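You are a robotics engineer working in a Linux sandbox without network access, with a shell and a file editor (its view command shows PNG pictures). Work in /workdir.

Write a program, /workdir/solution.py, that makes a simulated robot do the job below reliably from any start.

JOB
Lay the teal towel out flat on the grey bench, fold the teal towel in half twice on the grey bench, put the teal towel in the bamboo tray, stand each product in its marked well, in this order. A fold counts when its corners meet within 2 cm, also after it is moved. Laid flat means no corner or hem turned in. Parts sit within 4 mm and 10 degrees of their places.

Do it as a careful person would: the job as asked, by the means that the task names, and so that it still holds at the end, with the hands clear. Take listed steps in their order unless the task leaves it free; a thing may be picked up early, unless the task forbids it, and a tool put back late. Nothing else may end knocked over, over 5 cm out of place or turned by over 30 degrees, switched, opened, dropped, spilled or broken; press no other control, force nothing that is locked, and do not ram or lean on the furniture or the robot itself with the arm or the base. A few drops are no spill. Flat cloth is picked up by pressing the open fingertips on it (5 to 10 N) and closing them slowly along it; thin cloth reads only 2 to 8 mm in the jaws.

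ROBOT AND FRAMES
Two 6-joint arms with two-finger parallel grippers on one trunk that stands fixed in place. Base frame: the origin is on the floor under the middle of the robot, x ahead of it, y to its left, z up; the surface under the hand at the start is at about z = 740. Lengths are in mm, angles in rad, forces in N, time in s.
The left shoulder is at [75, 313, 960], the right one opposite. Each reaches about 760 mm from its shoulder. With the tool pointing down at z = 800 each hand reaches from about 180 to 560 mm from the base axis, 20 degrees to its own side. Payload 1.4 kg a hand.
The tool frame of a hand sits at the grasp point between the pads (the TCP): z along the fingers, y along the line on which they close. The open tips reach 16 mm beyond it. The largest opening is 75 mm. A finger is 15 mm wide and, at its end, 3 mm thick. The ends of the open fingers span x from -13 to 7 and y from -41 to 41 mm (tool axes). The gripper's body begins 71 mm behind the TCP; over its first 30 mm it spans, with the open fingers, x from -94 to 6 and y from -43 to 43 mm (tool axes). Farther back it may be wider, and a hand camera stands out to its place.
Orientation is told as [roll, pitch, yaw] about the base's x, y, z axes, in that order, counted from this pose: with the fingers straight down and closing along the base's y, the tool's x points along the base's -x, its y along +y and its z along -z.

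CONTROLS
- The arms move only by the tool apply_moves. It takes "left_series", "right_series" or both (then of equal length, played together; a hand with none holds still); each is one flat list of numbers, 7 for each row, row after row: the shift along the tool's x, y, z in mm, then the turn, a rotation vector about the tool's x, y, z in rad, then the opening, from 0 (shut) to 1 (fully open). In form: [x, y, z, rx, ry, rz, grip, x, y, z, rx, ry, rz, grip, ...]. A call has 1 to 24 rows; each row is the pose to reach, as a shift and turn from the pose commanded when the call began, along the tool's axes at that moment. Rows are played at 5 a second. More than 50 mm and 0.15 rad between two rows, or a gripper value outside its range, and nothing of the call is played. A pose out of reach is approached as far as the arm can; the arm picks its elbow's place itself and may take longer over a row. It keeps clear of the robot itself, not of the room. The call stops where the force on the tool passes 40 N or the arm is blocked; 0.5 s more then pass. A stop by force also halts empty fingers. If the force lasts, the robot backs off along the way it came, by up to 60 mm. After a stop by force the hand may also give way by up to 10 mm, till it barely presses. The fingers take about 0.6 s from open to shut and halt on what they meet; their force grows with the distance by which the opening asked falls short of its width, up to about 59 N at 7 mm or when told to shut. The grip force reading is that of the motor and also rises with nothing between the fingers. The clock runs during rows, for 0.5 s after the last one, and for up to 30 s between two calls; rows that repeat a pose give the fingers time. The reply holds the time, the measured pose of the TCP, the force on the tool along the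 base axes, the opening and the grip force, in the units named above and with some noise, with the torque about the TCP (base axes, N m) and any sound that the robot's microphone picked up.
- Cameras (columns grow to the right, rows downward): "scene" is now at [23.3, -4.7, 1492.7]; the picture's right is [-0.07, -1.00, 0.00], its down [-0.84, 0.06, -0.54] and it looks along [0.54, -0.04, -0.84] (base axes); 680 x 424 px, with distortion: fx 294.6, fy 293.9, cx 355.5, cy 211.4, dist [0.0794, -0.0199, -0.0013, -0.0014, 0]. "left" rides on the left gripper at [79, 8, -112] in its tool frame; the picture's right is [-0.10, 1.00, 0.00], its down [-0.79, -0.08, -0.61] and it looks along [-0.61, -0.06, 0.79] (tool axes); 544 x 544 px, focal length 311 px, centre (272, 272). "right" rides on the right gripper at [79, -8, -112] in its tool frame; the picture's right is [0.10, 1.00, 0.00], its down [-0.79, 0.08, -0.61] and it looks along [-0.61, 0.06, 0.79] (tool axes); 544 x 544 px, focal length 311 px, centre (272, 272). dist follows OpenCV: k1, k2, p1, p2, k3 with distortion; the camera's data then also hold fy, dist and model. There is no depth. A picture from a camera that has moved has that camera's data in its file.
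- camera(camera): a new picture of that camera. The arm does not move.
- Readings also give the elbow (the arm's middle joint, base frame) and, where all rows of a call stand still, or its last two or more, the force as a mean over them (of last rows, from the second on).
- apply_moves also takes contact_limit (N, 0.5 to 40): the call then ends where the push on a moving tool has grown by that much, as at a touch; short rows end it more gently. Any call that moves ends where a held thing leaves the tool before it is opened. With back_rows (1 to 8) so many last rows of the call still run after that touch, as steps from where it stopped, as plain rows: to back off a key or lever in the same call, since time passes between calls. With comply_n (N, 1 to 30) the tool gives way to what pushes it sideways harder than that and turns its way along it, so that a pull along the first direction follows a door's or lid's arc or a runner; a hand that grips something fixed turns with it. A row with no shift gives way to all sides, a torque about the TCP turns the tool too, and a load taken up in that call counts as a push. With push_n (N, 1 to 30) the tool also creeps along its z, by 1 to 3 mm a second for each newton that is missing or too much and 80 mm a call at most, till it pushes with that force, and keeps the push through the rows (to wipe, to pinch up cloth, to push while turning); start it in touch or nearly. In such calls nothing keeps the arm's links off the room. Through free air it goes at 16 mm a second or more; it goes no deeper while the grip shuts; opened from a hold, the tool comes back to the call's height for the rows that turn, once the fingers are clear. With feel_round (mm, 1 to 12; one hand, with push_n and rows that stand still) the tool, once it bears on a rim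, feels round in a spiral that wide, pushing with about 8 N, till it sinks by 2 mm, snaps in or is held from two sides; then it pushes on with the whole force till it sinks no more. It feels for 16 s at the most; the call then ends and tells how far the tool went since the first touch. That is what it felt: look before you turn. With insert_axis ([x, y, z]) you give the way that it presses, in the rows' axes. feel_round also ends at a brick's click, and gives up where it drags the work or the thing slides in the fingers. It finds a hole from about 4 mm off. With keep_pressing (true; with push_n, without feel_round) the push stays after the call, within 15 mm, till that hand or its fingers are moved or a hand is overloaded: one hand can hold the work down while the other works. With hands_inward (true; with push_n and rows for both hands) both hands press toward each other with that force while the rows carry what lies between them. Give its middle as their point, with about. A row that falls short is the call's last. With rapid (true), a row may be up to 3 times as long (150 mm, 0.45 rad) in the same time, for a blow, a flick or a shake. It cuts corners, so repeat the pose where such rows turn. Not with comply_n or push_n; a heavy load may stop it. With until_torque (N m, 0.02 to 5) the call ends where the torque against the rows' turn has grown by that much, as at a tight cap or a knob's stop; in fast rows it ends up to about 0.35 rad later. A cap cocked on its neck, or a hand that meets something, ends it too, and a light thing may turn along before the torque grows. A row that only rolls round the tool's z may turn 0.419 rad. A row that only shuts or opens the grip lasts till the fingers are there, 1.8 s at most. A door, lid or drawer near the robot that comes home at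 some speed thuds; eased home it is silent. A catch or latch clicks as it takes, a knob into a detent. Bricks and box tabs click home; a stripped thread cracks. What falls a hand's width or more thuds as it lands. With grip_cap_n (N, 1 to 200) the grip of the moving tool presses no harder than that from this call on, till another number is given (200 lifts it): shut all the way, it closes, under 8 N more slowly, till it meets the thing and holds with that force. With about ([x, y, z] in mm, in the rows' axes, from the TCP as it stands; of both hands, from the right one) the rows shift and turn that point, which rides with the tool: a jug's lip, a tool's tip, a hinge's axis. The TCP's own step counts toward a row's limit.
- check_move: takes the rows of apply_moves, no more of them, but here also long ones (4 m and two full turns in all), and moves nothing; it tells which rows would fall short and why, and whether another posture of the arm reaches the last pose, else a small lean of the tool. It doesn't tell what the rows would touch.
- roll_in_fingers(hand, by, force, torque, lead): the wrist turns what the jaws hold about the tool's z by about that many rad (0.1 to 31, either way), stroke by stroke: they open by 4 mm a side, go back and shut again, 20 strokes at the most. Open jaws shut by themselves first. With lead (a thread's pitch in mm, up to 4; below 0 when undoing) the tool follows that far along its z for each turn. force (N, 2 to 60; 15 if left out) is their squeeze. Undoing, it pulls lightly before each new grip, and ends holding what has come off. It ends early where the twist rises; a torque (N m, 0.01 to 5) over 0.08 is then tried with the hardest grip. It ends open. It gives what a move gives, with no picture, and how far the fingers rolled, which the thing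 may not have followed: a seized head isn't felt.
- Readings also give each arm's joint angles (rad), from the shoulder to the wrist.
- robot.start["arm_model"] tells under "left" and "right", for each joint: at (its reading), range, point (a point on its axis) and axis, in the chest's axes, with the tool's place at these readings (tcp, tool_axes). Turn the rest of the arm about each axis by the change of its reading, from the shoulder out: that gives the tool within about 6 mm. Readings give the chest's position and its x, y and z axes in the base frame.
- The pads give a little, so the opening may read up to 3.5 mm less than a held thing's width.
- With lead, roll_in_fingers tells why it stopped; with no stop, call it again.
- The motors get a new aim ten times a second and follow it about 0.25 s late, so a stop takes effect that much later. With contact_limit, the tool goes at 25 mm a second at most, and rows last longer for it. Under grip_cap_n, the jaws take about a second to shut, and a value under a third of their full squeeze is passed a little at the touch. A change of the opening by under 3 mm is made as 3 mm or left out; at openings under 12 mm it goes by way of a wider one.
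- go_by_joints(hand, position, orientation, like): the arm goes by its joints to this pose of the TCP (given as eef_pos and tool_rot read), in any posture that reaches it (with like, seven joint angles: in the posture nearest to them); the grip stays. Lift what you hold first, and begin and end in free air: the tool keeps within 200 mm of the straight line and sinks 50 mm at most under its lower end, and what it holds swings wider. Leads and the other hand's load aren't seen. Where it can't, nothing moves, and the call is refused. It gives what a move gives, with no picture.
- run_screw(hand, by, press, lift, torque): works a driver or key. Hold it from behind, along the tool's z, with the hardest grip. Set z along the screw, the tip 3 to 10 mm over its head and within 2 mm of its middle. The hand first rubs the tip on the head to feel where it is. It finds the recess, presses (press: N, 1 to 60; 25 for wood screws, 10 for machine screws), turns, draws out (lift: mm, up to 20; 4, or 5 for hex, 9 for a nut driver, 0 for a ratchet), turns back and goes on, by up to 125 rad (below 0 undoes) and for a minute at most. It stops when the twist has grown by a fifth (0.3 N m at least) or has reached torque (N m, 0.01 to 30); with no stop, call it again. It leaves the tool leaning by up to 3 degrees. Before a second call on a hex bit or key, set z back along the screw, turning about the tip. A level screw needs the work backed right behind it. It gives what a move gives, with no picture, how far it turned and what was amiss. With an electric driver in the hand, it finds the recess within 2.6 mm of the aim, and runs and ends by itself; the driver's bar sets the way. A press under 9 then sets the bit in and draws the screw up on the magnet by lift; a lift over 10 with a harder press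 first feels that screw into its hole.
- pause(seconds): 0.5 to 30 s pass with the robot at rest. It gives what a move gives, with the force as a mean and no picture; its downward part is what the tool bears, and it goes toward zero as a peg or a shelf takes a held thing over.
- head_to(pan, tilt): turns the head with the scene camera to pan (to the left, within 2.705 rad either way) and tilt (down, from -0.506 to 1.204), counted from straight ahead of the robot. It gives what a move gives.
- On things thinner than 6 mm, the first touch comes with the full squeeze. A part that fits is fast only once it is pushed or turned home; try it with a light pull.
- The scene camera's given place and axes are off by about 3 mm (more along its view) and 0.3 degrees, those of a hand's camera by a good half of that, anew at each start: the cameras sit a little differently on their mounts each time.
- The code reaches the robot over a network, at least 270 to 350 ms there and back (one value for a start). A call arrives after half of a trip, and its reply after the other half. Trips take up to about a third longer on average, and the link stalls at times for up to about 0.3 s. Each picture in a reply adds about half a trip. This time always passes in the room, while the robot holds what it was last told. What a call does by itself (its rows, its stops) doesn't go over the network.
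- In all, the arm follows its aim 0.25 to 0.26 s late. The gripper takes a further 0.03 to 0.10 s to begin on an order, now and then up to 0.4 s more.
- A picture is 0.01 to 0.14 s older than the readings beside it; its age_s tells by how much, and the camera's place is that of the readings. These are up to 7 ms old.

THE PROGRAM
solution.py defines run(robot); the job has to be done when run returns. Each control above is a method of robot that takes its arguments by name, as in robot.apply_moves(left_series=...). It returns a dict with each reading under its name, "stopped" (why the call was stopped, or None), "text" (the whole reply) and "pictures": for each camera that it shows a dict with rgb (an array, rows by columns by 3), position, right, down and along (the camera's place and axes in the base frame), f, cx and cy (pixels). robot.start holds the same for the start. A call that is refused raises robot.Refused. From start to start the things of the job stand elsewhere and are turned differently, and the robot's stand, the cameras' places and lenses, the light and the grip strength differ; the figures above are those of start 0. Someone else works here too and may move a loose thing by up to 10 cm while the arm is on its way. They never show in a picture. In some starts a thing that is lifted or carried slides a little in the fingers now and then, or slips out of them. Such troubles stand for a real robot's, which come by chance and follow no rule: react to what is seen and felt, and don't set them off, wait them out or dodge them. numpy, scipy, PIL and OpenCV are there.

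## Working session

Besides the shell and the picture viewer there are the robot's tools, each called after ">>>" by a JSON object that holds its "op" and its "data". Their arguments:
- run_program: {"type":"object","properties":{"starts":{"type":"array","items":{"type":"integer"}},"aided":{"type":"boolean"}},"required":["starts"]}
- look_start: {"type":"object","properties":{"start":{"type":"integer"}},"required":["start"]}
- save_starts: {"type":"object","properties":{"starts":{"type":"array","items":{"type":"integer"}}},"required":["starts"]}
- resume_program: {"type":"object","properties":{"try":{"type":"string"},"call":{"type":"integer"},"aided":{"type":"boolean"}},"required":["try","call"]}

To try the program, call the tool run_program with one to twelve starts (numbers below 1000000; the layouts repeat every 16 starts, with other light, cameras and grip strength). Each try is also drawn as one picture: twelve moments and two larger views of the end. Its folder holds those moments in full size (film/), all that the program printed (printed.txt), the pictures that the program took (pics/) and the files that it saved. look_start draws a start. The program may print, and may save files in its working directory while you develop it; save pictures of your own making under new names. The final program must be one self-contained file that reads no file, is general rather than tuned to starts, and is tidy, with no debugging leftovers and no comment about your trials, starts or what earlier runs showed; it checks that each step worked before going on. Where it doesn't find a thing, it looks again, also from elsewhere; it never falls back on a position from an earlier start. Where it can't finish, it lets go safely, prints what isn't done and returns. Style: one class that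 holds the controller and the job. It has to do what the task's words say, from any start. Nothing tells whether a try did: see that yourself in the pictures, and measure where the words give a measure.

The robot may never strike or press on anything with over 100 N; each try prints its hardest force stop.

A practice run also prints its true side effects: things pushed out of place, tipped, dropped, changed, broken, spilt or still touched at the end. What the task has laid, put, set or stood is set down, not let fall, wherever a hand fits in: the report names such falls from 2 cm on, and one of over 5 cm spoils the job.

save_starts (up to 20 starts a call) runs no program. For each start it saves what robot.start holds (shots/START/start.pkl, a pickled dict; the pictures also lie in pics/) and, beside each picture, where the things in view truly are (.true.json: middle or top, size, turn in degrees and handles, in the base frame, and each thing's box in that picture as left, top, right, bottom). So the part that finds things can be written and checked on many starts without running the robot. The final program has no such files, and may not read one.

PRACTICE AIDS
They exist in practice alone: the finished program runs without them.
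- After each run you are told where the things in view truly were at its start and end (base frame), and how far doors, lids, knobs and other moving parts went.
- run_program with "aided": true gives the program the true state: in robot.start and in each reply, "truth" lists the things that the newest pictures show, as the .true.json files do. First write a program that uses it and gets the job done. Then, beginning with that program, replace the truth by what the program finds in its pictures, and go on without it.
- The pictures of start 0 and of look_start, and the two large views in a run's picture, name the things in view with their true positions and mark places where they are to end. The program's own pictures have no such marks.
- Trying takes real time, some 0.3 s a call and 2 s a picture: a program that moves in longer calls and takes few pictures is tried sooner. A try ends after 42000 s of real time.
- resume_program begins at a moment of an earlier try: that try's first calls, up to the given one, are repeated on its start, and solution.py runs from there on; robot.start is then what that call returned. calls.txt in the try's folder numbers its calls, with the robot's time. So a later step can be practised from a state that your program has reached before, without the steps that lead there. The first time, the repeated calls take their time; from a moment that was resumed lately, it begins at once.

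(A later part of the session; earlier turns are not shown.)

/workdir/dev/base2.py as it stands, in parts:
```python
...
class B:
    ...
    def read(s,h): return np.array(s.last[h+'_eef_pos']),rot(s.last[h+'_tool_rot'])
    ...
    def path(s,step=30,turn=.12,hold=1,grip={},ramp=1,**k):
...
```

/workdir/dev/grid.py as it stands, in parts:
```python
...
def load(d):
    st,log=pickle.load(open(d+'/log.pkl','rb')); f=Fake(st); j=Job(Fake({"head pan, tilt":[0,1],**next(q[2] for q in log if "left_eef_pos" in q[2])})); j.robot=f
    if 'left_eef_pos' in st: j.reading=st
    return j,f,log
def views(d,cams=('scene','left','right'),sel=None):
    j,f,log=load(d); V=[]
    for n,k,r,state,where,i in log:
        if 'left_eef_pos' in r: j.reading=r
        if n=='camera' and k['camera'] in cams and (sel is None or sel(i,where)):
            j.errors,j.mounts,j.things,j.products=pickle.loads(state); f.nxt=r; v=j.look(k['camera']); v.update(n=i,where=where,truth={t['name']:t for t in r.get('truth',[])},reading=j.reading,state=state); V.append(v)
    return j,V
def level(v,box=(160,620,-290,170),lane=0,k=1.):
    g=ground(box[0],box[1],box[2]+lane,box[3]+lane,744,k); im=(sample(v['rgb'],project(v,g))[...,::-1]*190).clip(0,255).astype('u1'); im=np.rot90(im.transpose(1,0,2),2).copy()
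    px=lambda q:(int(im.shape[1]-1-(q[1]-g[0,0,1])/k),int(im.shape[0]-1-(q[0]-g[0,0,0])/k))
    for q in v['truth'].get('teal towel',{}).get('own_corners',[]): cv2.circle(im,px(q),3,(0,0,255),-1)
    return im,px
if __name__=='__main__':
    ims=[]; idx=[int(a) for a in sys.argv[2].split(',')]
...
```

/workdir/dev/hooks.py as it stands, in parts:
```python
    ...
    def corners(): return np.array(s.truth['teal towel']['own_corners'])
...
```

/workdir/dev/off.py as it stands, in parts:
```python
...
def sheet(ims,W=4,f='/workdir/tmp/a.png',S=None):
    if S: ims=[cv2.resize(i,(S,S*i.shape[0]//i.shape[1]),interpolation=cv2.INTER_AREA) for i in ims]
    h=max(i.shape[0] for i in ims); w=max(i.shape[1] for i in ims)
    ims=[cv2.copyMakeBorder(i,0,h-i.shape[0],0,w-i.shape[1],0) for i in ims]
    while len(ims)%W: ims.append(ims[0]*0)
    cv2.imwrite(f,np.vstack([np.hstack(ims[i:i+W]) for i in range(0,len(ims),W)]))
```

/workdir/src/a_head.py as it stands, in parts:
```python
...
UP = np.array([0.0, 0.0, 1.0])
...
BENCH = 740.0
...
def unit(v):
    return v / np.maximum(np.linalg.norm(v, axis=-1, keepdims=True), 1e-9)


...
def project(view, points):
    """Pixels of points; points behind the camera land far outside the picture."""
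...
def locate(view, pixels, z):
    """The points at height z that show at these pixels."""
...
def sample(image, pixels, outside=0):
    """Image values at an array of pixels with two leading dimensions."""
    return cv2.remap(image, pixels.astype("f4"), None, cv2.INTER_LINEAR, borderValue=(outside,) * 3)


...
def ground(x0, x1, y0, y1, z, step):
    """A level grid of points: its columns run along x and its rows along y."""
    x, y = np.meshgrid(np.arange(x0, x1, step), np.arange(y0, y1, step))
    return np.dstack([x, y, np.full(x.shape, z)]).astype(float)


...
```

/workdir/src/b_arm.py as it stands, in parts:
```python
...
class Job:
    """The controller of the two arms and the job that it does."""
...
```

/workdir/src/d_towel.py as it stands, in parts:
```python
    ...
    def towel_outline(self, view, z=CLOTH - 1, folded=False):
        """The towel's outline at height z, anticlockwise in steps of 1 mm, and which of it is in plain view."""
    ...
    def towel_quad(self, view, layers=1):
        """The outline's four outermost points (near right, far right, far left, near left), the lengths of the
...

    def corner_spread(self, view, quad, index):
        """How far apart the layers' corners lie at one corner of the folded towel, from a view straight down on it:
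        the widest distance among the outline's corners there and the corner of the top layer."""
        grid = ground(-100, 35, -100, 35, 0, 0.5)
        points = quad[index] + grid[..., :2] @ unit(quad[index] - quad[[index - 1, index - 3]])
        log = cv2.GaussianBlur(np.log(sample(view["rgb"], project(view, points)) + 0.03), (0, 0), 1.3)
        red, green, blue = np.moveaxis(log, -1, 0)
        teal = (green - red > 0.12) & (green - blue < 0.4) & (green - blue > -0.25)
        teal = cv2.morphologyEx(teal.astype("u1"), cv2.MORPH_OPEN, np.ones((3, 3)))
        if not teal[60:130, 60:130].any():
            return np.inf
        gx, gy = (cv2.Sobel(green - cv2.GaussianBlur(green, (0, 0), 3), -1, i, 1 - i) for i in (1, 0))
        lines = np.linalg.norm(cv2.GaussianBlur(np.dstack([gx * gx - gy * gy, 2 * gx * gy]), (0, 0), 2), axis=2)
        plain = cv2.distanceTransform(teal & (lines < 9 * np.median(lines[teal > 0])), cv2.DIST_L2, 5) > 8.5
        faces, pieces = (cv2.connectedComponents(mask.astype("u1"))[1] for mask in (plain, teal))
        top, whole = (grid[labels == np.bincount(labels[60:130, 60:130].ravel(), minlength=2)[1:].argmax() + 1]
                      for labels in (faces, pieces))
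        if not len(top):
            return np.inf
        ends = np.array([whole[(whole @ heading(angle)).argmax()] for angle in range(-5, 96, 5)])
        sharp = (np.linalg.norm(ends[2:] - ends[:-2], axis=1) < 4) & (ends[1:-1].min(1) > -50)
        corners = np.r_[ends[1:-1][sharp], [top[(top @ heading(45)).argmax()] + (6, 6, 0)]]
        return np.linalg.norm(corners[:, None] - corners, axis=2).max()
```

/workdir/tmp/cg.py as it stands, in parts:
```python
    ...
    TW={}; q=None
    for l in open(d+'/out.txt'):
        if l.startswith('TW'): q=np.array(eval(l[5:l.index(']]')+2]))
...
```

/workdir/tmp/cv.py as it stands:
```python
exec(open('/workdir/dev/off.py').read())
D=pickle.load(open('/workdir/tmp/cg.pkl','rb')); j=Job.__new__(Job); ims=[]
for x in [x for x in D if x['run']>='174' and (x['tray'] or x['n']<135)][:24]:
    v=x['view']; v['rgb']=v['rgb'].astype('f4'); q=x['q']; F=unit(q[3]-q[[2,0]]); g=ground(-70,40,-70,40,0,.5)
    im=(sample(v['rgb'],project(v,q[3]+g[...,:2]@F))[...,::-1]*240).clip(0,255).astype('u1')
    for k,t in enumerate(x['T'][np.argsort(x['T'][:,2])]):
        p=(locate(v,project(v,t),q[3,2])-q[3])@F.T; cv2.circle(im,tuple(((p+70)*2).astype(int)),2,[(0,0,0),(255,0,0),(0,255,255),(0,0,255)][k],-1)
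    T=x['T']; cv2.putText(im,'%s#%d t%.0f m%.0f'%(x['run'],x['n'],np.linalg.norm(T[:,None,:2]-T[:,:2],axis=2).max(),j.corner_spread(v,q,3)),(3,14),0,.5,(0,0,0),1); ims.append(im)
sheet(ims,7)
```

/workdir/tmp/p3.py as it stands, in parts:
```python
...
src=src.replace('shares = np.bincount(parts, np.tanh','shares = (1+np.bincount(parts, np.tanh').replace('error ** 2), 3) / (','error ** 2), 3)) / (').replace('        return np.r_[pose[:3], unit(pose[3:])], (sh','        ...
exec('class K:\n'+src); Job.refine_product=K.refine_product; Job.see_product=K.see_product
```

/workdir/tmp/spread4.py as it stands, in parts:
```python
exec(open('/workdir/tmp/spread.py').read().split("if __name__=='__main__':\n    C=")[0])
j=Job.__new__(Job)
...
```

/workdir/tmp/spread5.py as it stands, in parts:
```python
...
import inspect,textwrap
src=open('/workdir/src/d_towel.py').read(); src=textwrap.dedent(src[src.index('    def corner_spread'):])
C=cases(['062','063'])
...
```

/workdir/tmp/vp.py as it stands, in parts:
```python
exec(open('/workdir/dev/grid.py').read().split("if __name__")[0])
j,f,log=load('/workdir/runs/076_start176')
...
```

View /workdir/tmp/a.png

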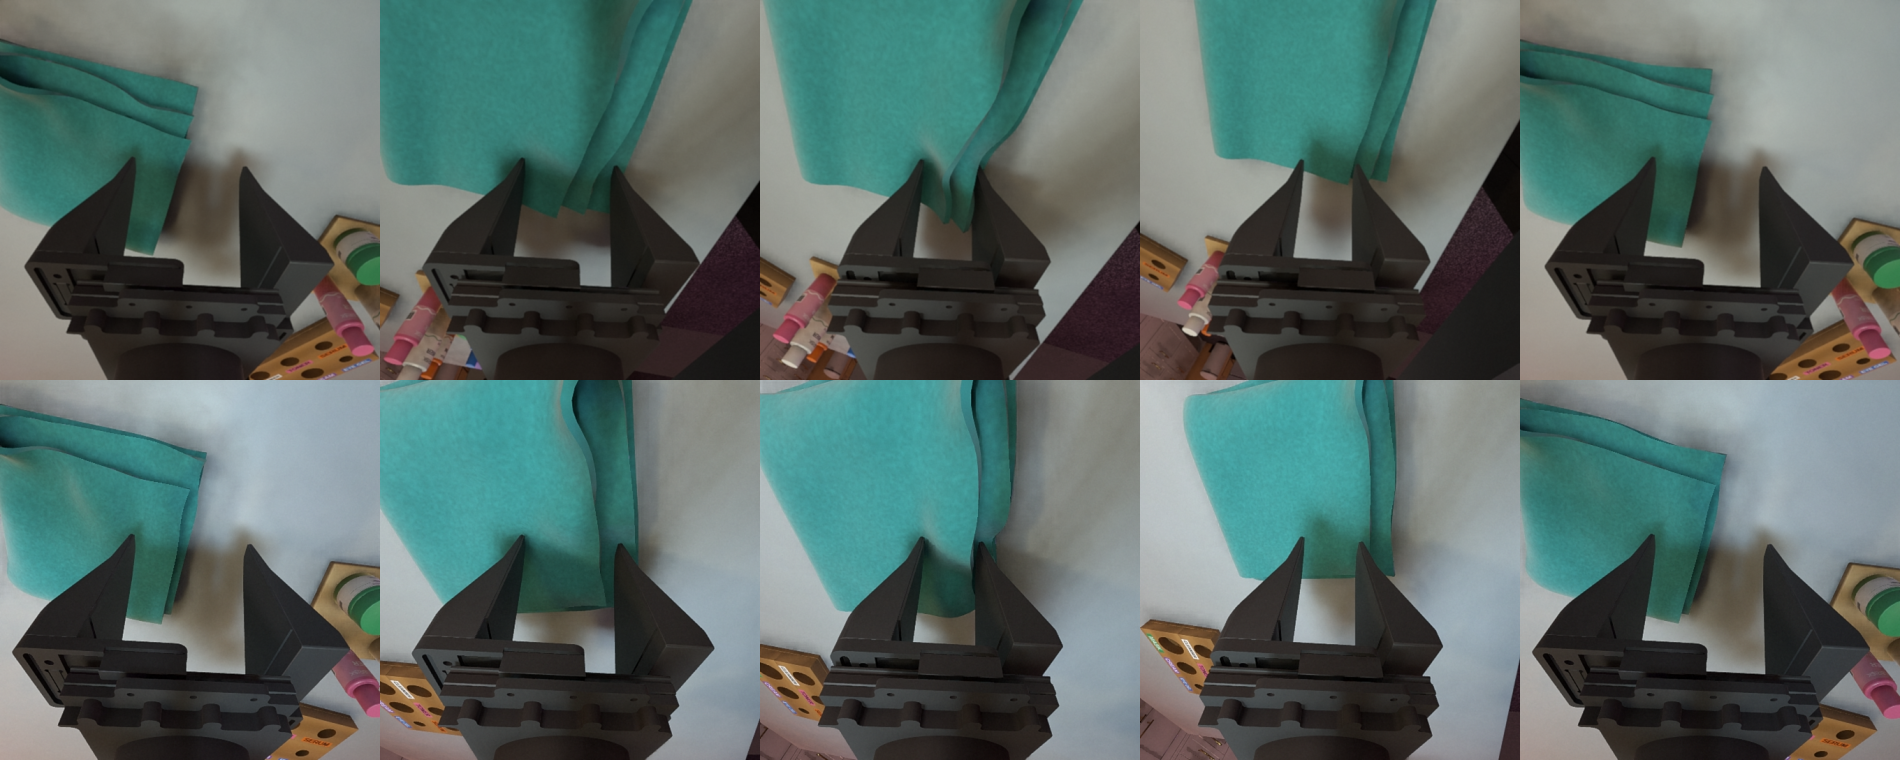

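```bash
cd /workdir && cat > tmp/len.py <<'E'
exec(open('/workdir/dev/off.py').read())
D=pickle.load(open('/workdir/tmp/cg.pkl','rb')); j=Job.__new__(Job); print(len(D),D[0].keys())
R=[]
for x in D:
    v=x['view']; v['rgb']=v['rgb'].astype('f4'); q=x['q']; c=x['T']
    a=c[:,2].argmin(); d=max(((a+1)%4,(a-1)%4),key=lambda i:c[i,2]); b=(2*a-d)%4; c=c[[a,b,(a+2)%4,d]]
    L=np.linalg.norm(q[3]-q[[2,0]],axis=1); F=unit(q[3]-q[[2,0]])
    P=(c[1:]-c[0])@F.T; t=np.linalg.norm(c[:,None,:2]-c[:,:2],axis=2).max()
    print(x['run'],x['n'],'T' if x['tray'] else ' ',L.round(),P.round().astype(int).tolist(),(c[:,2]-740).astype(int),'t%.0f m%.0f'%(t,j.corner_spread(v,q,3)))
E
python3 tmp/len.py; python3 tmp/cv.py
```

```text
63 dict_keys(['run', 'n', 'tray', 'T', 'q', 'view'])
144 97   [157. 153.] [[7, 10], [14, 3], [-6, -1]] [ 3  9 11 21] t21 m24
144 106   [156. 151.] [[6, 9], [15, 7], [2, 4]] [ 3  8 13 20] t16 m15
144 129 T [162. 153.] [[9, 9], [19, 5], [0, -5]] [ 8 13 17 26] t21 minf
145 99   [159. 150.] [[5, -1], [-5, 6], [-17, 9]] [ 7 13 18 21] t25 m29
145 108   [154. 156.] [[5, -3], [0, 7], [-15, 14]] [ 5 11 15 20] t28 m34
145 118   [153. 155.] [[5, -2], [1, 7], [-15, 14]] [ 5 11 16 20] t28 m36
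146 99   [160. 153.] [[10, -1], [2, 5], [-17, 0]] [ 3 10 27 34] t27 m31
146 108   [160. 152.] [[9, -1], [8, 3], [-14, 9]] [ 5 11 18 28] t26 m26
146 118   [159. 152.] [[8, -1], [7, 3], [-13, 8]] [ 4 11 17 28] t24 m25
147 97   [155. 153.] [[6, -3], [9, 4], [-31, 6]] [ 7 13 19 26] t40 m44
147 106   [159. 151.] [[5, -2], [9, 4], [-8, 6]] [ 4  9 15 29] t17 m17
147 129 T [150. 162.] [[5, -1], [7, 8], [-14, 11]] [ 8 14 20 33] t23 minf
148 116   [156. 154.] [[4, 4], [7, -1], [-6, -5]] [ 3 10 18 22] t14 m16
148 139 T [161. 151.] [[0, 2], [5, 0], [-18, -2]] [ 9 15 20 25] t23 m25
150 97   [159. 150.] [[8, -2], [10, -3], [-3, -5]] [ 4  9 15 21] t13 m14
150 120 T [161. 152.] [[2, -2], [2, 0], [-20, 1]] [ 9 15 21 26] t22 m23
151 97   [165. 142.] [[3, 8], [16, 5], [-6, -2]] [ 3 10 15 24] t22 m27
151 106   [161. 145.] [[3, 9], [21, 11], [10, 14]] [ 3  9 13 23] t23 m15
151 129 T [164. 143.] [[-1, 8], [21, 15], [6, 11]] [ 8 14 15 29] t25 m18
152 117   [161. 154.] [[6, 5], [12, 5], [-5, 1]] [ 3  8 14 20] t16 m19
152 126   [162. 151.] [[5, 5], [13, 6], [-1, 10]] [ 3  8 14 20] t16 m20
152 149 T [159. 148.] [[5, 4], [15, 2], [-5, 7]] [ 8 13 18 25] t21 m24
153 97   [160. 149.] [[8, -3], [-1, -5], [-9, -12]] [ 5 10 16 21] t18 m18
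153 120 T [158. 151.] [[3, -4], [0, -4], [-19, -7]] [11 15 21 26] t23 m25
155 97   [167. 150.] [[7, 0], [-11, 6], [-18, -3]] [ 6 13 19 23] t25 m31
155 106   [163. 148.] [[9, 0], [-7, 10], [-13, 9]] [ 6 12 17 22] t25 m32
155 116   [163. 150.] [[8, -1], [-6, 10], [-15, 9]] [ 6 12 17 22] t26 m32
174 125   [181. 143.] [[-23, 9], [-26, 5], [-31, 6]] [ 3 12  4 21] t33 m38
174 134   [175. 142.] [[3, 3], [27, -5], [-1, 5]] [ 4 12  4 22] t32 m45
174 144   [175. 137.] [[3, 3], [25, -7], [0, 5]] [ 4 12  4 22] t31 m40
174 304   [163. 150.] [[4, 2], [10, -4], [-9, -3]] [ 3  9 11 20] t19 m23
174 313   [166. 148.] [[3, 2], [13, 1], [-5, 2]] [ 3  8 12 20] t18 m24
174 322   [165. 148.] [[3, 2], [13, 2], [-6, 5]] [ 3  8 13 20] t20 m25
175 105   [161. 144.] [[3, 3], [11, -4], [-6, 2]] [ 4 12 15 19] t17 m23
175 114   [165. 138.] [[3, 2], [13, -3], [-2, 6]] [ 4 11 15 16] t18 m25
175 123   [165. 139.] [[3, 2], [14, -3], [-3, 6]] [ 4 11 15 17] t20 m26
176 196   [163. 148.] [[11, -6], [0, -1], [-9, -10]] [ 3 10 17 34] t20 m23
176 205   [162. 145.] [[11, -6], [1, 1], [-2, 1]] [ 3  9 17 27] t15 m18
176 228 T [144. 167.] [[9, -6], [1, 5], [-6, 2]] [ 8 13 21 32] t17 minf
177 97   [160. 148.] [[8, 9], [15, 3], [1, -1]] [ 3  9 23 25] t15 m18
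177 120 T [174. 145.] [[11, 10], [27, 9], [19, 0]] [ 8 11 13 22] t28 m12
178 97   [163. 154.] [[5, 2], [0, 2], [-21, -5]] [ 4 11 27 22] t27 m29
178 106   [157. 154.] [[7, 1], [6, 5], [-11, 1]] [ 4 10 19 23] t18 m19
178 129 T [158. 157.] [[6, 3], [6, 8], [-11, 6]] [ 9 15 25 28] t17 m20
179 187   [151. 159.] [[11, 10], [8, 13], [-12, -3]] [ 3  8 12 24] t26 m30
179 196   [148. 157.] [[10, 11], [9, 18], [-7, 8]] [ 3  7 12 23] t19 m21
179 219 T [153. 163.] [[11, 11], [14, 18], [-6, 11]] [ 8 11 15 27] t22 minf
180 124   [167. 145.] [[9, 8], [21, 15], [7, -4]] [ 3  9 13 22] t25 m22
180 133   [165. 147.] [[10, 6], [26, 13], [19, 8]] [ 3  9 13 21] t27 m11
180 156 T [174. 143.] [[18, 4], [38, 15], [31, 7]] [ 8 10 11 20] t41 m11
181 138   [174. 152.] [[7, 1], [-13, 2], [-31, 5]] [ 3 13 16 21] t39 m45
181 147   [167. 149.] [[7, 0], [-12, 3], [-21, 8]] [ 3 11 15 19] t30 m35
181 156   [164. 150.] [[7, 0], [-11, 3], [-20, 6]] [ 3 11 15 19] t28 m34
182 97   [159. 150.] [[10, -5], [10, -2], [0, -12]] [ 6 10 18 26] t14 m13
182 120 T [157. 153.] [[7, -5], [6, 1], [-8, -5]] [11 14 21 27] t15 m16
183 152   [160. 152.] [[6, 1], [4, -10], [-14, -8]] [ 3 10 16 39] t21 m25
183 161   [156. 150.] [[7, 1], [6, -5], [-6, -1]] [ 3 10 15 28] t13 m15
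183 195 T [153. 151.] [[5, 1], [10, -3], [-10, 1]] [ 8 15 20 33] t20 m23
184 97   [157. 151.] [[0, -3], [4, -17], [-12, -8]] [ 8 17 15 24] t18 m19
184 120 T [161. 147.] [[0, -3], [10, -17], [-9, -3]] [13 21 19 28] t23 m26
184 223   [161. 154.] [[8, 7], [9, 7], [-12, 0]] [ 3  8 14 21] t22 m26
184 232   [161. 151.] [[7, 6], [10, 6], [-8, 5]] [ 3  8 14 21] t18 m21
184 255 T [165. 155.] [[5, 6], [11, 7], [-13, 10]] [ 8 13 18 25] t25 m27
```

View /workdir/tmp/a.png

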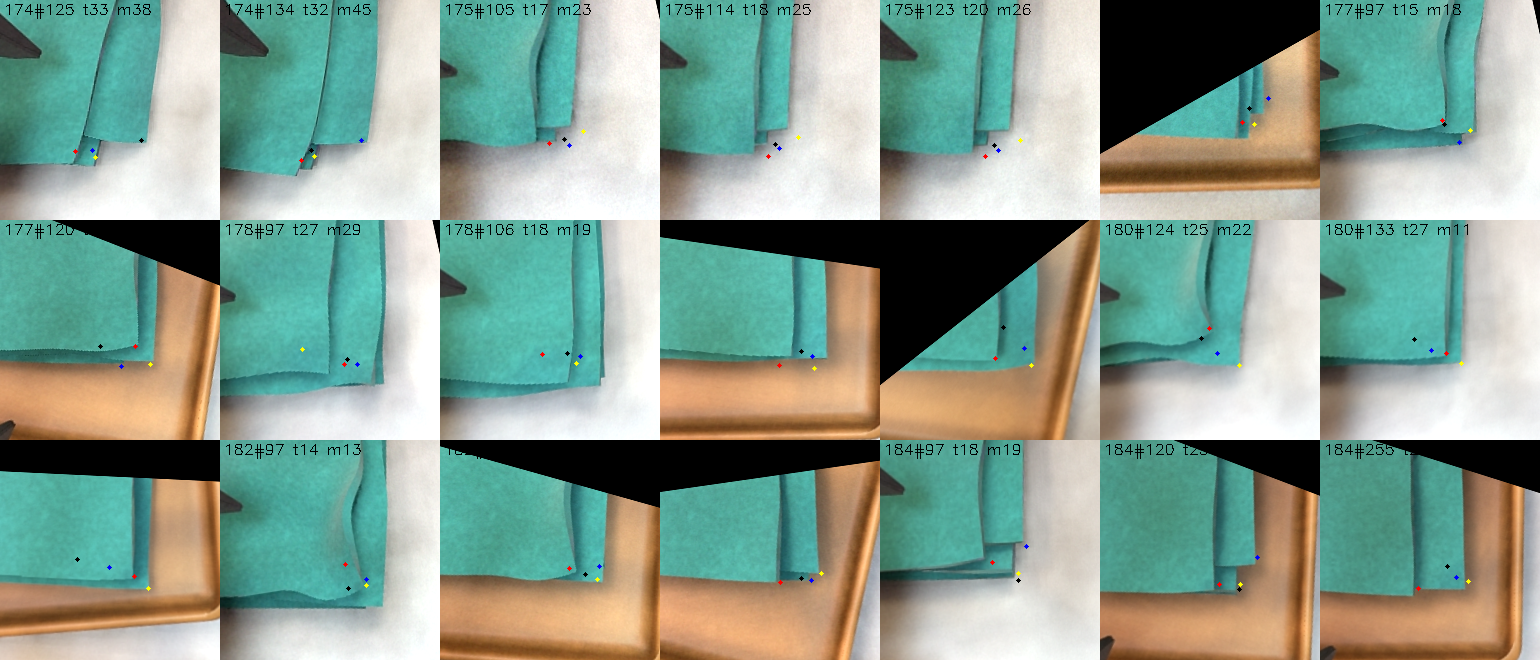

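```bash
cd /workdir && ls -d runs/*start1{44,55,60,70,73}* && cat > tmp/mk2.py <<'E'
src=open('/workdir/dev/grid.py').read(); exec(src[:src.index("if __name__")])
out=[]
for d in sorted(glob.glob('/workdir/runs/0[67]*')):
    if not os.path.exists(d+'/log.pkl') or 'PEEK f2' not in open(d+'/out.txt').read() or 'RESUME' in open(d+'/out.txt').read(): continue
    pk={int(l.split()[3]):l.split()[1] for l in open(d+'/out.txt') if l.startswith('PEEK') and l.split()[3].isdigit()}
    want={n for n,k in pk.items() if k in('f2','tray')}
    st,log=pickle.load(open(d+'/log.pkl','rb')); sc=[x[5] for x in log if x[0]=='camera' and x[1]['camera']=='scene']
    pre={n:max(s for s in sc if s<n) for n in want}
    j,V=views(d,sel=lambda i,w:i in want or i in pre.values()); V={v['n']:v for v in V}
    for n in sorted(want):
        if n not in V or 'teal towel' not in V[n]['truth']: continue
        s,v=V[pre[n]],V[n]; c=np.array(v['truth']['teal towel']['own_corners'])
        q=j.towel_quad(s,4)[0]; k=np.linalg.norm(q-c.mean(0),axis=1).argmin()
        q=np.roll(q,3-k,0)
        for w in(s,v):
            w['rgb']=w['rgb'].astype('f2'); w['clear']=w['clear'].astype('u1'); w.pop('reading',0); w.pop('state',0)
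        out.append(dict(run=d[-12:],n=n,tray=pk[n]=='tray',T=c,q=q,view=v,scene=s))
    print(d[-12:],len(want),end='; ')
pickle.dump(out,open('/workdir/tmp/cg2.pkl','wb')); print(len(out))
E
python3 tmp/mk2.py
```

```text
runs/070_start144
runs/070_start155
runs/071_start160
runs/071_start170
runs/071_start173Traceback (most recent call last):
  File "/workdir/tmp/mk2.py", line 13, in <module>
    q=j.towel_quad(s,4)[0]; k=np.linalg.norm(q-c.mean(0),axis=1).argmin()
      ~~~~~~~~~~~~^^^^^
  File "<string>", line 833, in towel_quad
  File "<string>", line 783, in towel_outline
cv2.error: OpenCV(4.12.0) /io/opencv/modules/imgproc/src/smooth.dispatch.cpp:202: error: (-2:Unspecified error) in function 'cv::Mat cv::getGaussianKernel(int, double, int)'
> :
>     'ktype == CV_32F || ktype == CV_64F'
> where
>     'ktype' is 7 (CV_16F)
```

```bash
cd /workdir && sed -i "s/s,v=V\[pre\[n\]\],V\[n\];/s,v=dict(V[pre[n]]),dict(V[n]);/" tmp/mk2.py && python3 tmp/mk2.py
```

```text
/062_start16 5; /062_start17 5; /062_start18 5; /062_start20 5; /062_start21 5; /062_start22 5; /062_start25 5; /062_start27 5; /062_start29 5; /062_start30 5; /062_start31 5; 067_start100 1; 067_start101 1; 067_start102 4; 067_start103 5; 067_start104 1; 067_start109 3; 067_start111 1; /067_start98 5; /067_start99 1; 070_start144 3; 070_start145 3; 070_start146 3; 070_start147 3; 070_start148 2; 070_start150 2; 070_start151 3; 070_start152 3; 070_start153 2; 070_start155 3; 076_start174 6; 076_start175 3; 076_start176 3; 076_start177 2; 076_start178 3; 076_start179 3; 076_start180 3; 076_start181 3; 076_start182 2; 076_start183 3; 076_start184 5; 140
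```

```bash
cd /workdir && cat > tmp/m2.py <<'E'
exec(open('/workdir/dev/off.py').read())
D=pickle.load(open('/workdir/tmp/cg2.pkl','rb')); j=Job.__new__(Job)
for x in D:
    for k in('view','scene'): x[k]['rgb']=x[k]['rgb'].astype('f4'); x[k]['clear']=x[k]['clear'].astype('f4')
    c=x['T']; a=c[:,2].argmin()
    d=c[:,2].argmax() if (c[:,2].argmax()-a)%2 else max(((a+1)%4,(a-1)%4),key=lambda i:c[i,2]); b=(2*a-d)%4; x['c']=c[[a,b,(a+2)%4,d]]
    x['q']=x['q']*[1,1,0]+(BENCH+(22 if x['tray'] else 17))*UP
    x['t']=np.linalg.norm(c[:,None,:2]-c[:,:2],axis=2).max()
    x['F']=unit(x['q'][3]-x['q'][[2,0]]); x['P']=(x['c']-x['c'][0])@x['F'].T
def length(x):
    o,_=j.towel_outline(x['scene'],BENCH+12+5*x['tray']); P=(o-x['q'][3])@x['F'].T
    band=(P[:,1]<-20)&(P[:,1]>-60); u=P[band,0]
    return np.median(u[u>-80])-np.median(u[u<-80])
if __name__=='__main__':
  for x in D:
    P=x['P']; L=length(x); m=j.corner_spread(x['view'],x['q'],3); x['L']=L
    e=(x['view']['eye']-x['c'][3])
    print(x['run'][-3:],x['n'],'T' if x['tray'] else ' ','L%.0f'%L,str(P[1:].round().astype(int).tolist()).replace(' ',''),str((x['c'][:,2]-740).astype(int).tolist()).replace(' ',''),'t%.0f m%.0f'%(x['t'],m),'K%.0f'%(2*L-2*P[:,0].max()+P[3,0]),(e@np.r_[x['F'],[UP]].T).round())
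E
python3 tmp/m2.py
```

```text
t16 116   L163 [[9,-2],[13,0],[-7,1]] [3,8,13,21] t20 m24 K292 [ 19.   8. 180.]
t16 118   L163 [[9,-2],[13,0],[-7,1]] [3,8,13,21] t20 m31 K292 [ 96.  84. 143.]
t16 120   L163 [[9,-2],[13,0],[-7,1]] [3,8,13,21] t20 m28 K292 [  4. 148.  96.]
t16 135 T L155 [[10,-3],[15,3],[-5,12]] [8,13,18,24] t23 m29 K276 [ 20.  -9. 181.]
t16 137 T L155 [[10,-3],[15,3],[-5,12]] [8,13,18,24] t23 m31 K276 [ 93.  71. 140.]
t17 111   L165 [[8,-1],[10,3],[-11,8]] [4,10,16,20] t23 m28 K298 [ 25.   3. 178.]
t17 113   L165 [[8,-1],[10,3],[-11,8]] [4,10,16,20] t23 m33 K298 [105.  86. 130.]
t17 115   L165 [[8,-1],[10,3],[-11,8]] [4,10,16,20] t23 m26 K298 [ 24. 144.  95.]
t17 130 T L161 [[6,-22],[9,-18],[-12,-9]] [10,15,22,25] t24 m28 K292 [ 20.  10. 180.]
t17 132 T L161 [[6,-22],[9,-18],[-12,-9]] [10,15,22,25] t24 m25 K292 [ 96.  89. 142.]
t18 107   L160 [[1,-1],[2,-3],[-21,13]] [5,11,16,24] t29 m34 K296 [ 35.  -9. 177.]
t18 109   L160 [[1,-1],[2,-3],[-21,13]] [5,11,16,24] t29 m39 K296 [110.  66. 141.]
t18 111   L160 [[1,-1],[2,-3],[-21,13]] [5,11,16,24] t29 m41 K296 [ 18. 135.  90.]
t18 126 T L159 [[1,0],[2,0],[-26,18]] [9,15,21,27] t34 m41 K288 [ 37. -12. 175.]
t18 128 T L159 [[1,0],[2,0],[-26,18]] [9,15,21,27] t34 m39 K288 [ 97.  75. 137.]
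t20 107   L164 [[8,-2],[8,-3],[-13,6]] [4,9,15,20] t24 m27 K298 [ 21.  -1. 179.]
t20 109   L164 [[8,-2],[8,-3],[-13,6]] [4,9,15,20] t24 m34 K298 [105.  67. 145.]
t20 111   L164 [[8,-2],[8,-3],[-13,6]] [4,9,15,20] t24 m32 K298 [ 19. 141.  96.]
t20 126 T L158 [[7,-6],[8,-5],[-14,7]] [10,14,19,25] t25 m29 K287 [ 15.  -5. 178.]
t20 128 T L158 [[7,-6],[8,-5],[-14,7]] [10,14,19,25] t25 m28 K287 [ 83.  78. 140.]
t21 106   L162 [[5,3],[10,4],[-3,8]] [3,9,15,24] t14 m19 K300 [ 12.  -0. 175.]
t21 108   L162 [[5,3],[10,4],[-3,8]] [3,9,15,24] t14 m25 K300 [ 88.  78. 141.]
t21 110   L162 [[5,3],[10,4],[-3,8]] [3,9,15,24] t14 m28 K300 [ -5. 140.  91.]
t21 125 T L155 [[6,1],[11,4],[-8,9]] [9,15,21,28] t21 m25 K280 [ 19. -11. 177.]
t21 127 T L155 [[6,1],[11,4],[-8,9]] [9,15,21,28] t21 m29 K280 [ 81.  79. 136.]
t22 113   L161 [[8,2],[6,6],[-5,7]] [3,10,19,22] t15 m18 K300 [ 21.  -0. 180.]
t22 115   L161 [[8,2],[6,6],[-5,7]] [3,10,19,22] t15 m26 K300 [103.  82. 128.]
t22 117   L161 [[8,2],[6,6],[-5,7]] [3,10,19,22] t15 m30 K300 [ 21. 142.  93.]
t22 132 T L154 [[6,-7],[5,-3],[-9,1]] [9,14,21,27] t17 m14 K288 [ 20.   0. 175.]
t22 134 T L154 [[6,-7],[5,-3],[-9,1]] [9,14,21,27] t17 m23 K288 [ 91.  79. 137.]
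t25 108   L194 [[7,-2],[1,1],[-191,-135]] [6,12,16,20] t228 m11 K183 [206. 148. 172.]
t25 110   L194 [[7,-2],[1,1],[-191,-135]] [6,12,16,20] t228 m12 K183 [283. 199. 145.]
t25 112   L194 [[7,-2],[1,1],[-191,-135]] [6,12,16,20] t228 m27 K183 [204. 280.  93.]
t25 127 T L178 [[2,-10],[-3,-3],[-182,-147]] [10,15,20,23] t220 m15 K171 [182. 142. 180.]
t25 129 T L178 [[2,-10],[-3,-3],[-182,-147]] [10,15,20,23] t220 m13 K171 [259. 219. 142.]
t27 108   L164 [[4,2],[10,-3],[-2,2]] [5,11,14,20] t13 m17 K307 [ 20.  20. 172.]
t27 110   L164 [[4,2],[10,-3],[-2,2]] [5,11,14,20] t13 m20 K307 [ 80.  88. 144.]
t27 112   L164 [[4,2],[10,-3],[-2,2]] [5,11,14,20] t13 m32 K307 [-22. 140.  92.]
t27 127 T L164 [[4,-9],[12,-13],[-1,-8]] [10,15,17,25] t19 m23 K303 [  5.  12. 181.]
t27 129 T L164 [[4,-9],[12,-13],[-1,-8]] [10,15,17,25] t19 m24 K303 [ 76.  90. 142.]
t29 106   L162 [[4,-7],[4,-1],[-17,11]] [6,10,16,20] t29 m29 K298 [ 25.  -4. 179.]
t29 108   L162 [[4,-7],[4,-1],[-17,11]] [6,10,16,20] t29 m34 K298 [104.  82. 128.]
t29 110   L162 [[4,-7],[4,-1],[-17,11]] [6,10,16,20] t29 m28 K298 [ 19. 140.  93.]
t29 125 T L159 [[5,-18],[7,-16],[-13,2]] [11,14,20,23] t28 m29 K291 [ 20.  -1. 178.]
t29 127 T L159 [[5,-18],[7,-16],[-13,2]] [11,14,20,23] t28 m25 K291 [ 90.  77. 141.]
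t30 107   L162 [[6,1],[12,-3],[-2,2]] [4,10,15,19] t15 m19 K299 [ 15.   5. 179.]
t30 109   L162 [[6,1],[12,-3],[-2,2]] [4,10,15,19] t15 m22 K299 [ 92.  79. 145.]
t30 111   L162 [[6,1],[12,-3],[-2,2]] [4,10,15,19] t15 m31 K299 [ -2. 146.  96.]
t30 126 T L158 [[6,1],[13,0],[-5,7]] [8,14,20,24] t20 m23 K283 [ 24.  -6. 180.]
t30 128 T L158 [[6,1],[13,0],[-5,7]] [8,14,20,24] t20 m25 K283 [ 93.  72. 140.]
t31 101   L167 [[11,8],[-75,-103],[-22,10]] [4,12,13,15] t135 m35 K292 [ 38.   8. 185.]
t31 103   L167 [[11,8],[-75,-103],[-22,10]] [4,12,13,15] t135 m38 K292 [112.  87. 151.]
t31 105   L167 [[11,8],[-75,-103],[-22,10]] [4,12,13,15] t135 m38 K292 [100. 103. 144.]
t31 120 T L162 [[11,3],[-77,-104],[-36,-1]] [10,18,18,20] t132 m48 K266 [ 47.   7. 187.]
t31 122 T L162 [[11,3],[-77,-104],[-36,-1]] [10,18,18,20] t132 m49 K266 [121.  83. 148.]
100 97   L172 [[8,17],[4,17],[-111,-117]] [3,7,13,42] t177 m6 K217 [122. 130. 158.]
101 97   L172 [[4,16],[9,15],[-124,-125]] [3,11,16,44] t190 m3 K201 [138. 136. 155.]
102 124   L164 [[7,-9],[2,0],[-9,-2]] [3,13,17,22] t17 m21 K306 [ 23.  -1. 174.]
102 133   L163 [[8,-9],[4,-1],[-9,3]] [3,10,15,21] t21 m26 K301 [ 23.  -3. 176.]
102 142   L161 [[8,-9],[5,-2],[-7,2]] [3,10,16,21] t19 m18 K300 [ 20.  -3. 174.]
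102 151   L162 [[8,-9],[6,-2],[-7,2]] [3,10,16,21] t19 m17 K302 [ 19.  -2. 178.]
103 110   L164 [[-2,17],[3,4],[-17,-2]] [3,12,19,29] t23 m24 K305 [ 23.  17. 174.]
103 119   L156 [[0,17],[5,8],[-8,12]] [3,11,18,28] t17 m17 K294 [ 13.   6. 170.]
103 128   L154 [[0,16],[7,10],[-8,10]] [3,10,17,29] t16 m18 K287 [ 14.   3. 170.]
103 137   L159 [[0,16],[6,11],[-8,10]] [3,10,18,29] t17 m20 K299 [ 32. -22. 152.]
103 151 T L156 [[1,5],[8,-3],[-14,-3]] [9,16,24,34] t23 m25 K281 [ 18.   1. 169.]
104 97   L176 [[8,8],[21,2],[-96,-100]] [3,8,21,36] t148 m15 K215 [127. 100. 166.]
109 98   L168 [[7,5],[10,12],[-22,12]] [3,12,17,28] t32 m38 K294 [ 40. -14. 166.]
109 107   L162 [[7,6],[12,12],[-11,14]] [3,10,15,24] t23 m29 K289 [ 34. -17. 174.]
109 116   L157 [[7,5],[12,12],[-11,13]] [3,10,15,25] t24 m29 K280 [ 26.  -4. 172.]
111 97   L165 [[5,19],[8,16],[-85,-102]] [3,8,15,35] t149 m5 K230 [100. 113. 166.]
t98 90   L166 [[8,1],[-4,7],[-14,-4]] [7,15,20,23] t23 m27 K302 [ 32.  -0. 176.]
t98 99   L161 [[8,0],[0,6],[-10,5]] [6,14,19,23] t19 m22 K296 [ 26.  -7. 175.]
t98 108   L160 [[8,-1],[1,6],[-10,4]] [6,14,19,23] t19 m21 K294 [ 25.  -5. 175.]
t98 117   L162 [[8,0],[1,6],[-10,5]] [7,15,20,23] t20 m22 K297 [ 28.  -5. 177.]
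t98 131 T L160 [[11,-19],[7,-15],[-4,-16]] [9,19,24,27] t24 m27 K295 [ 10.  14. 176.]
t99 97   L181 [[7,10],[12,17],[-134,-113]] [3,9,13,35] t181 m5 K203 [155. 130. 162.]
144 97   L167 [[7,9],[14,3],[-6,-1]] [3,9,11,21] t21 m24 K299 [ 26.   3. 179.]
144 106   L163 [[6,9],[15,7],[2,4]] [3,8,13,20] t16 m15 K300 [ 20.   1. 179.]
144 129 T L164 [[9,9],[19,5],[0,-5]] [8,13,17,26] t21 minf K290 [  4. -30. 161.]
145 99   L164 [[5,-1],[-5,6],[-17,9]] [7,13,18,21] t25 m29 K301 [ 22. -10. 180.]
145 108   L160 [[5,-3],[0,7],[-15,14]] [5,11,15,20] t28 m34 K294 [ 19.  -8. 181.]
145 118   L158 [[5,-2],[1,7],[-15,14]] [5,11,16,20] t28 m36 K290 [ 22. -10. 182.]
146 99   L164 [[10,-1],[2,5],[-17,0]] [3,10,27,34] t27 m32 K291 [ 36.  -2. 164.]
146 108   L160 [[9,-1],[8,3],[-14,9]] [5,11,18,28] t26 m26 K289 [ 31.  -6. 169.]
146 118   L159 [[8,-1],[7,3],[-13,8]] [4,11,17,28] t24 m28 K290 [ 33.  -5. 171.]
147 97   L160 [[6,-3],[9,4],[-31,6]] [7,13,19,26] t40 m44 K271 [ 41.  -6. 172.]
147 106   L159 [[5,-2],[9,4],[-8,6]] [4,9,15,29] t17 m17 K291 [ 22.  -5. 169.]
147 129 T L156 [[5,-1],[7,8],[-14,11]] [8,14,20,33] t23 minf K284 [ -6. -67. 128.]
148 116   L164 [[4,4],[7,-1],[-6,-5]] [3,10,18,22] t14 m16 K307 [ 19.   3. 177.]
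148 139 T L166 [[0,2],[5,0],[-18,-2]] [9,15,20,25] t23 m25 K305 [ 14.  -9. 178.]
150 97   L161 [[8,-2],[10,-3],[-3,-5]] [4,9,15,21] t13 m14 K299 [ 21.  -4. 177.]
150 120 T L165 [[2,-2],[2,0],[-20,1]] [9,15,21,26] t22 m23 K305 [ 15. -29. 169.]
151 97   L171 [[3,8],[16,5],[-6,-2]] [3,10,15,24] t22 m27 K306 [ 28.   4. 173.]
151 106   L164 [[3,9],[21,11],[10,14]] [3,9,13,23] t23 m15 K296 [ 18.  -2. 179.]
151 129 T L172 [[-1,8],[21,15],[6,11]] [8,14,15,29] t25 m21 K306 [  8. -11. 175.]
152 117   L169 [[6,5],[12,5],[-5,1]] [3,8,14,20] t16 m19 K311 [ 25.   3. 180.]
152 126   L161 [[5,5],[13,6],[-1,10]] [3,8,14,20] t16 m19 K293 [ 20.  -5. 180.]
152 149 T L163 [[5,4],[15,2],[-5,7]] [8,13,18,25] t21 m23 K290 [ 19. -16. 180.]
153 97   L164 [[8,-3],[-1,-5],[-9,-12]] [5,10,16,21] t18 m18 K303 [ 23.   5. 175.]
153 120 T L165 [[3,-4],[0,-4],[-19,-7]] [11,15,21,26] t23 m25 K304 [ 17. -22. 167.]
155 97   L169 [[7,0],[-10,6],[-18,-3]] [6,13,19,23] t25 m31 K305 [ 32.   2. 176.]
155 106   L163 [[9,0],[-7,10],[-14,9]] [6,12,17,22] t25 m32 K295 [ 29.  -9. 178.]
155 116   L164 [[8,-1],[-6,10],[-15,9]] [6,12,17,22] t26 m32 K297 [ 29.  -9. 175.]
174 125   L183 [[-23,9],[-26,5],[-31,6]] [3,12,4,21] t33 m38 K335 [ 43.  -2. 175.]
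174 134   L163 [[3,3],[27,-5],[-1,5]] [4,12,4,22] t32 m42 K271 [ 39.  -4. 174.]
174 144   L171 [[3,3],[25,-7],[0,5]] [4,12,4,22] t31 m40 K290 [ 36. -10. 177.]
174 304   L165 [[4,2],[10,-4],[-9,-3]] [3,9,11,20] t19 m23 K302 [ 25.   0. 182.]
174 313   L166 [[3,2],[13,1],[-5,2]] [3,8,12,20] t18 m24 K301 [ 25.  -3. 179.]
174 322   L166 [[3,2],[13,2],[-6,5]] [3,8,13,20] t20 m25 K299 [ 26.  -2. 180.]
175 105   L170 [[3,3],[11,-4],[-6,2]] [4,12,15,19] t17 m23 K312 [ 22.  -3. 181.]
175 114   L166 [[3,2],[13,-3],[-2,6]] [4,11,15,16] t18 m25 K305 [ 24.  -6. 184.]
175 123   L167 [[3,2],[14,-3],[-3,5]] [4,11,15,17] t20 m26 K302 [ 26.  -5. 182.]
176 196   L166 [[11,-6],[0,-1],[-9,-10]] [3,10,17,34] t20 m23 K301 [ 18.   7. 162.]
176 205   L162 [[11,-6],[1,1],[-2,1]] [3,9,17,27] t15 m19 K301 [ 12.  -6. 168.]
176 228 T L159 [[9,-6],[1,5],[-6,2]] [8,13,21,32] t17 minf K293 [-13. -38. 146.]
177 97   L166 [[8,9],[15,3],[1,-1]] [3,9,23,25] t15 m18 K304 [ 16.   8. 172.]
177 120 T L176 [[12,10],[27,9],[19,0]] [8,11,13,22] t28 m11 K317 [  3.  -1. 179.]
178 97   L169 [[5,2],[0,2],[-21,-5]] [4,11,27,22] t27 m29 K306 [ 35.   2. 176.]
178 106   L160 [[7,1],[6,5],[-11,1]] [4,10,19,23] t18 m19 K294 [ 26.   1. 177.]
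178 129 T L162 [[6,3],[6,8],[-11,6]] [9,15,25,28] t17 m19 K300 [ 11. -11. 175.]
179 187   L164 [[11,10],[8,13],[-12,-3]] [3,8,12,24] t26 m30 K294 [ 37.  14. 173.]
179 196   L157 [[10,11],[9,18],[-7,8]] [3,7,12,23] t19 m21 K286 [ 32.   8. 174.]
179 219 T L159 [[11,11],[14,18],[-6,11]] [8,11,15,27] t22 minf K284 [-13. -46. 149.]
180 124   L172 [[9,8],[21,15],[7,-4]] [3,9,13,22] t25 m22 K309 [ 26.  13. 177.]
180 133   L166 [[10,6],[26,13],[19,8]] [3,9,13,21] t27 m11 K301 [ 18.   3. 176.]
180 156 T L178 [[18,4],[38,15],[31,7]] [8,10,11,20] t41 m11 K310 [  8. -29. 175.]
181 138   L174 [[7,1],[-13,2],[-31,5]] [3,13,16,21] t39 m44 K302 [ 50. -11. 179.]
181 147   L165 [[7,0],[-12,3],[-21,8]] [3,11,15,19] t30 m36 K295 [ 39. -13. 181.]
181 156   L164 [[7,0],[-11,3],[-20,6]] [3,11,15,19] t28 m33 K294 [ 36. -11. 181.]
182 97   L164 [[10,-5],[10,-2],[0,-12]] [6,10,18,26] t14 m13 K308 [ 17.   7. 175.]
182 120 T L164 [[7,-5],[6,1],[-8,-5]] [11,14,21,27] t15 m16 K306 [ 14. -18. 168.]
183 152   L164 [[6,1],[4,-10],[-14,-8]] [3,10,16,39] t21 m25 K302 [ 27.   5. 159.]
183 161   L157 [[7,1],[6,-5],[-6,-1]] [3,10,15,28] t13 m15 K295 [ 20.   2. 173.]
183 195 T L162 [[5,1],[10,-3],[-10,1]] [8,15,20,33] t20 m23 K294 [ 10. -11. 171.]
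184 97   L165 [[0,-3],[4,-17],[-12,-8]] [8,17,15,24] t18 m20 K310 [ 21.   9. 175.]
184 120 T L168 [[0,-3],[10,-17],[-9,-3]] [13,21,19,28] t23 m26 K308 [ 14. -10. 175.]
184 223   L165 [[8,7],[9,7],[-12,0]] [3,8,14,21] t22 m26 K300 [ 27.   9. 178.]
184 232   L162 [[7,6],[10,6],[-8,5]] [3,8,14,21] t18 m22 K296 [ 23.   5. 179.]
184 255 T L169 [[5,6],[11,7],[-13,10]] [8,13,18,25] t25 m27 K302 [ 24. -11. 178.]
```

```bash
cd /workdir && cat > tmp/m3.py <<'E'
src=open('/workdir/tmp/m2.py').read(); exec(src[:src.index("if __name__")])
import inspect,re
S=open('/workdir/src/d_towel.py').read(); S=S[S.index('    def corner_spread'):].replace('return np.linalg.norm(corners[:, None] - corners, axis=2).max()','return corners')
exec('class K:\n'+S); 
G=[x for x in D if x['t']<45 and np.linalg.norm((x['view']['eye']-x['c'][3])[:2])<55 and np.isfinite(j.corner_spread(x['view'],x['q'],3))]
if __name__=='__main__':
  ims=[]
  for x in G:
    if (x['run'][-3:],x['n']) not in [('175',114),('182',97),('155',106),('145',118),('174',313),('153',97),('t22',132),('t29',106),('t21',106),('102',151),('146',108),('152',126)]: continue
    v=x['view']; q=x['q']; F=x['F']; k=.2; g=ground(-45,20,-40,25,0,k)
    im=(sample(v['rgb'],project(v,q[3]+g[...,:2]@F))[...,::-1]*260).clip(0,255).astype('u1')
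    C=K().corner_spread(v,q,3); px=lambda p:tuple(((p[:2]-g[0,0,:2])/k).astype(int))
    for c in C: cv2.drawMarker(im,px(c),(255,0,255),0,8)
    P=np.array([(locate(v,project(v,t),q[3,2])-q[3])@F.T for t in x['c']]); o=x['P'][:3,0].argmax(); P+=C[C[:,0].argmax(),:2]-P[o]
    for n,p in enumerate(P): cv2.circle(im,px(p),3,[(0,0,0),(255,0,0),(0,255,255),(0,0,255)][n],-1)
    cv2.putText(im,'%s#%d t%.0f m%.0f'%(x['run'][-3:],x['n'],x['t'],j.corner_spread(v,q,3)),(3,14),0,.5,(0,0,0),1); ims.append(im)
  sheet(ims,4)
E
python3 tmp/m3.py
```

```text
(no output)
```

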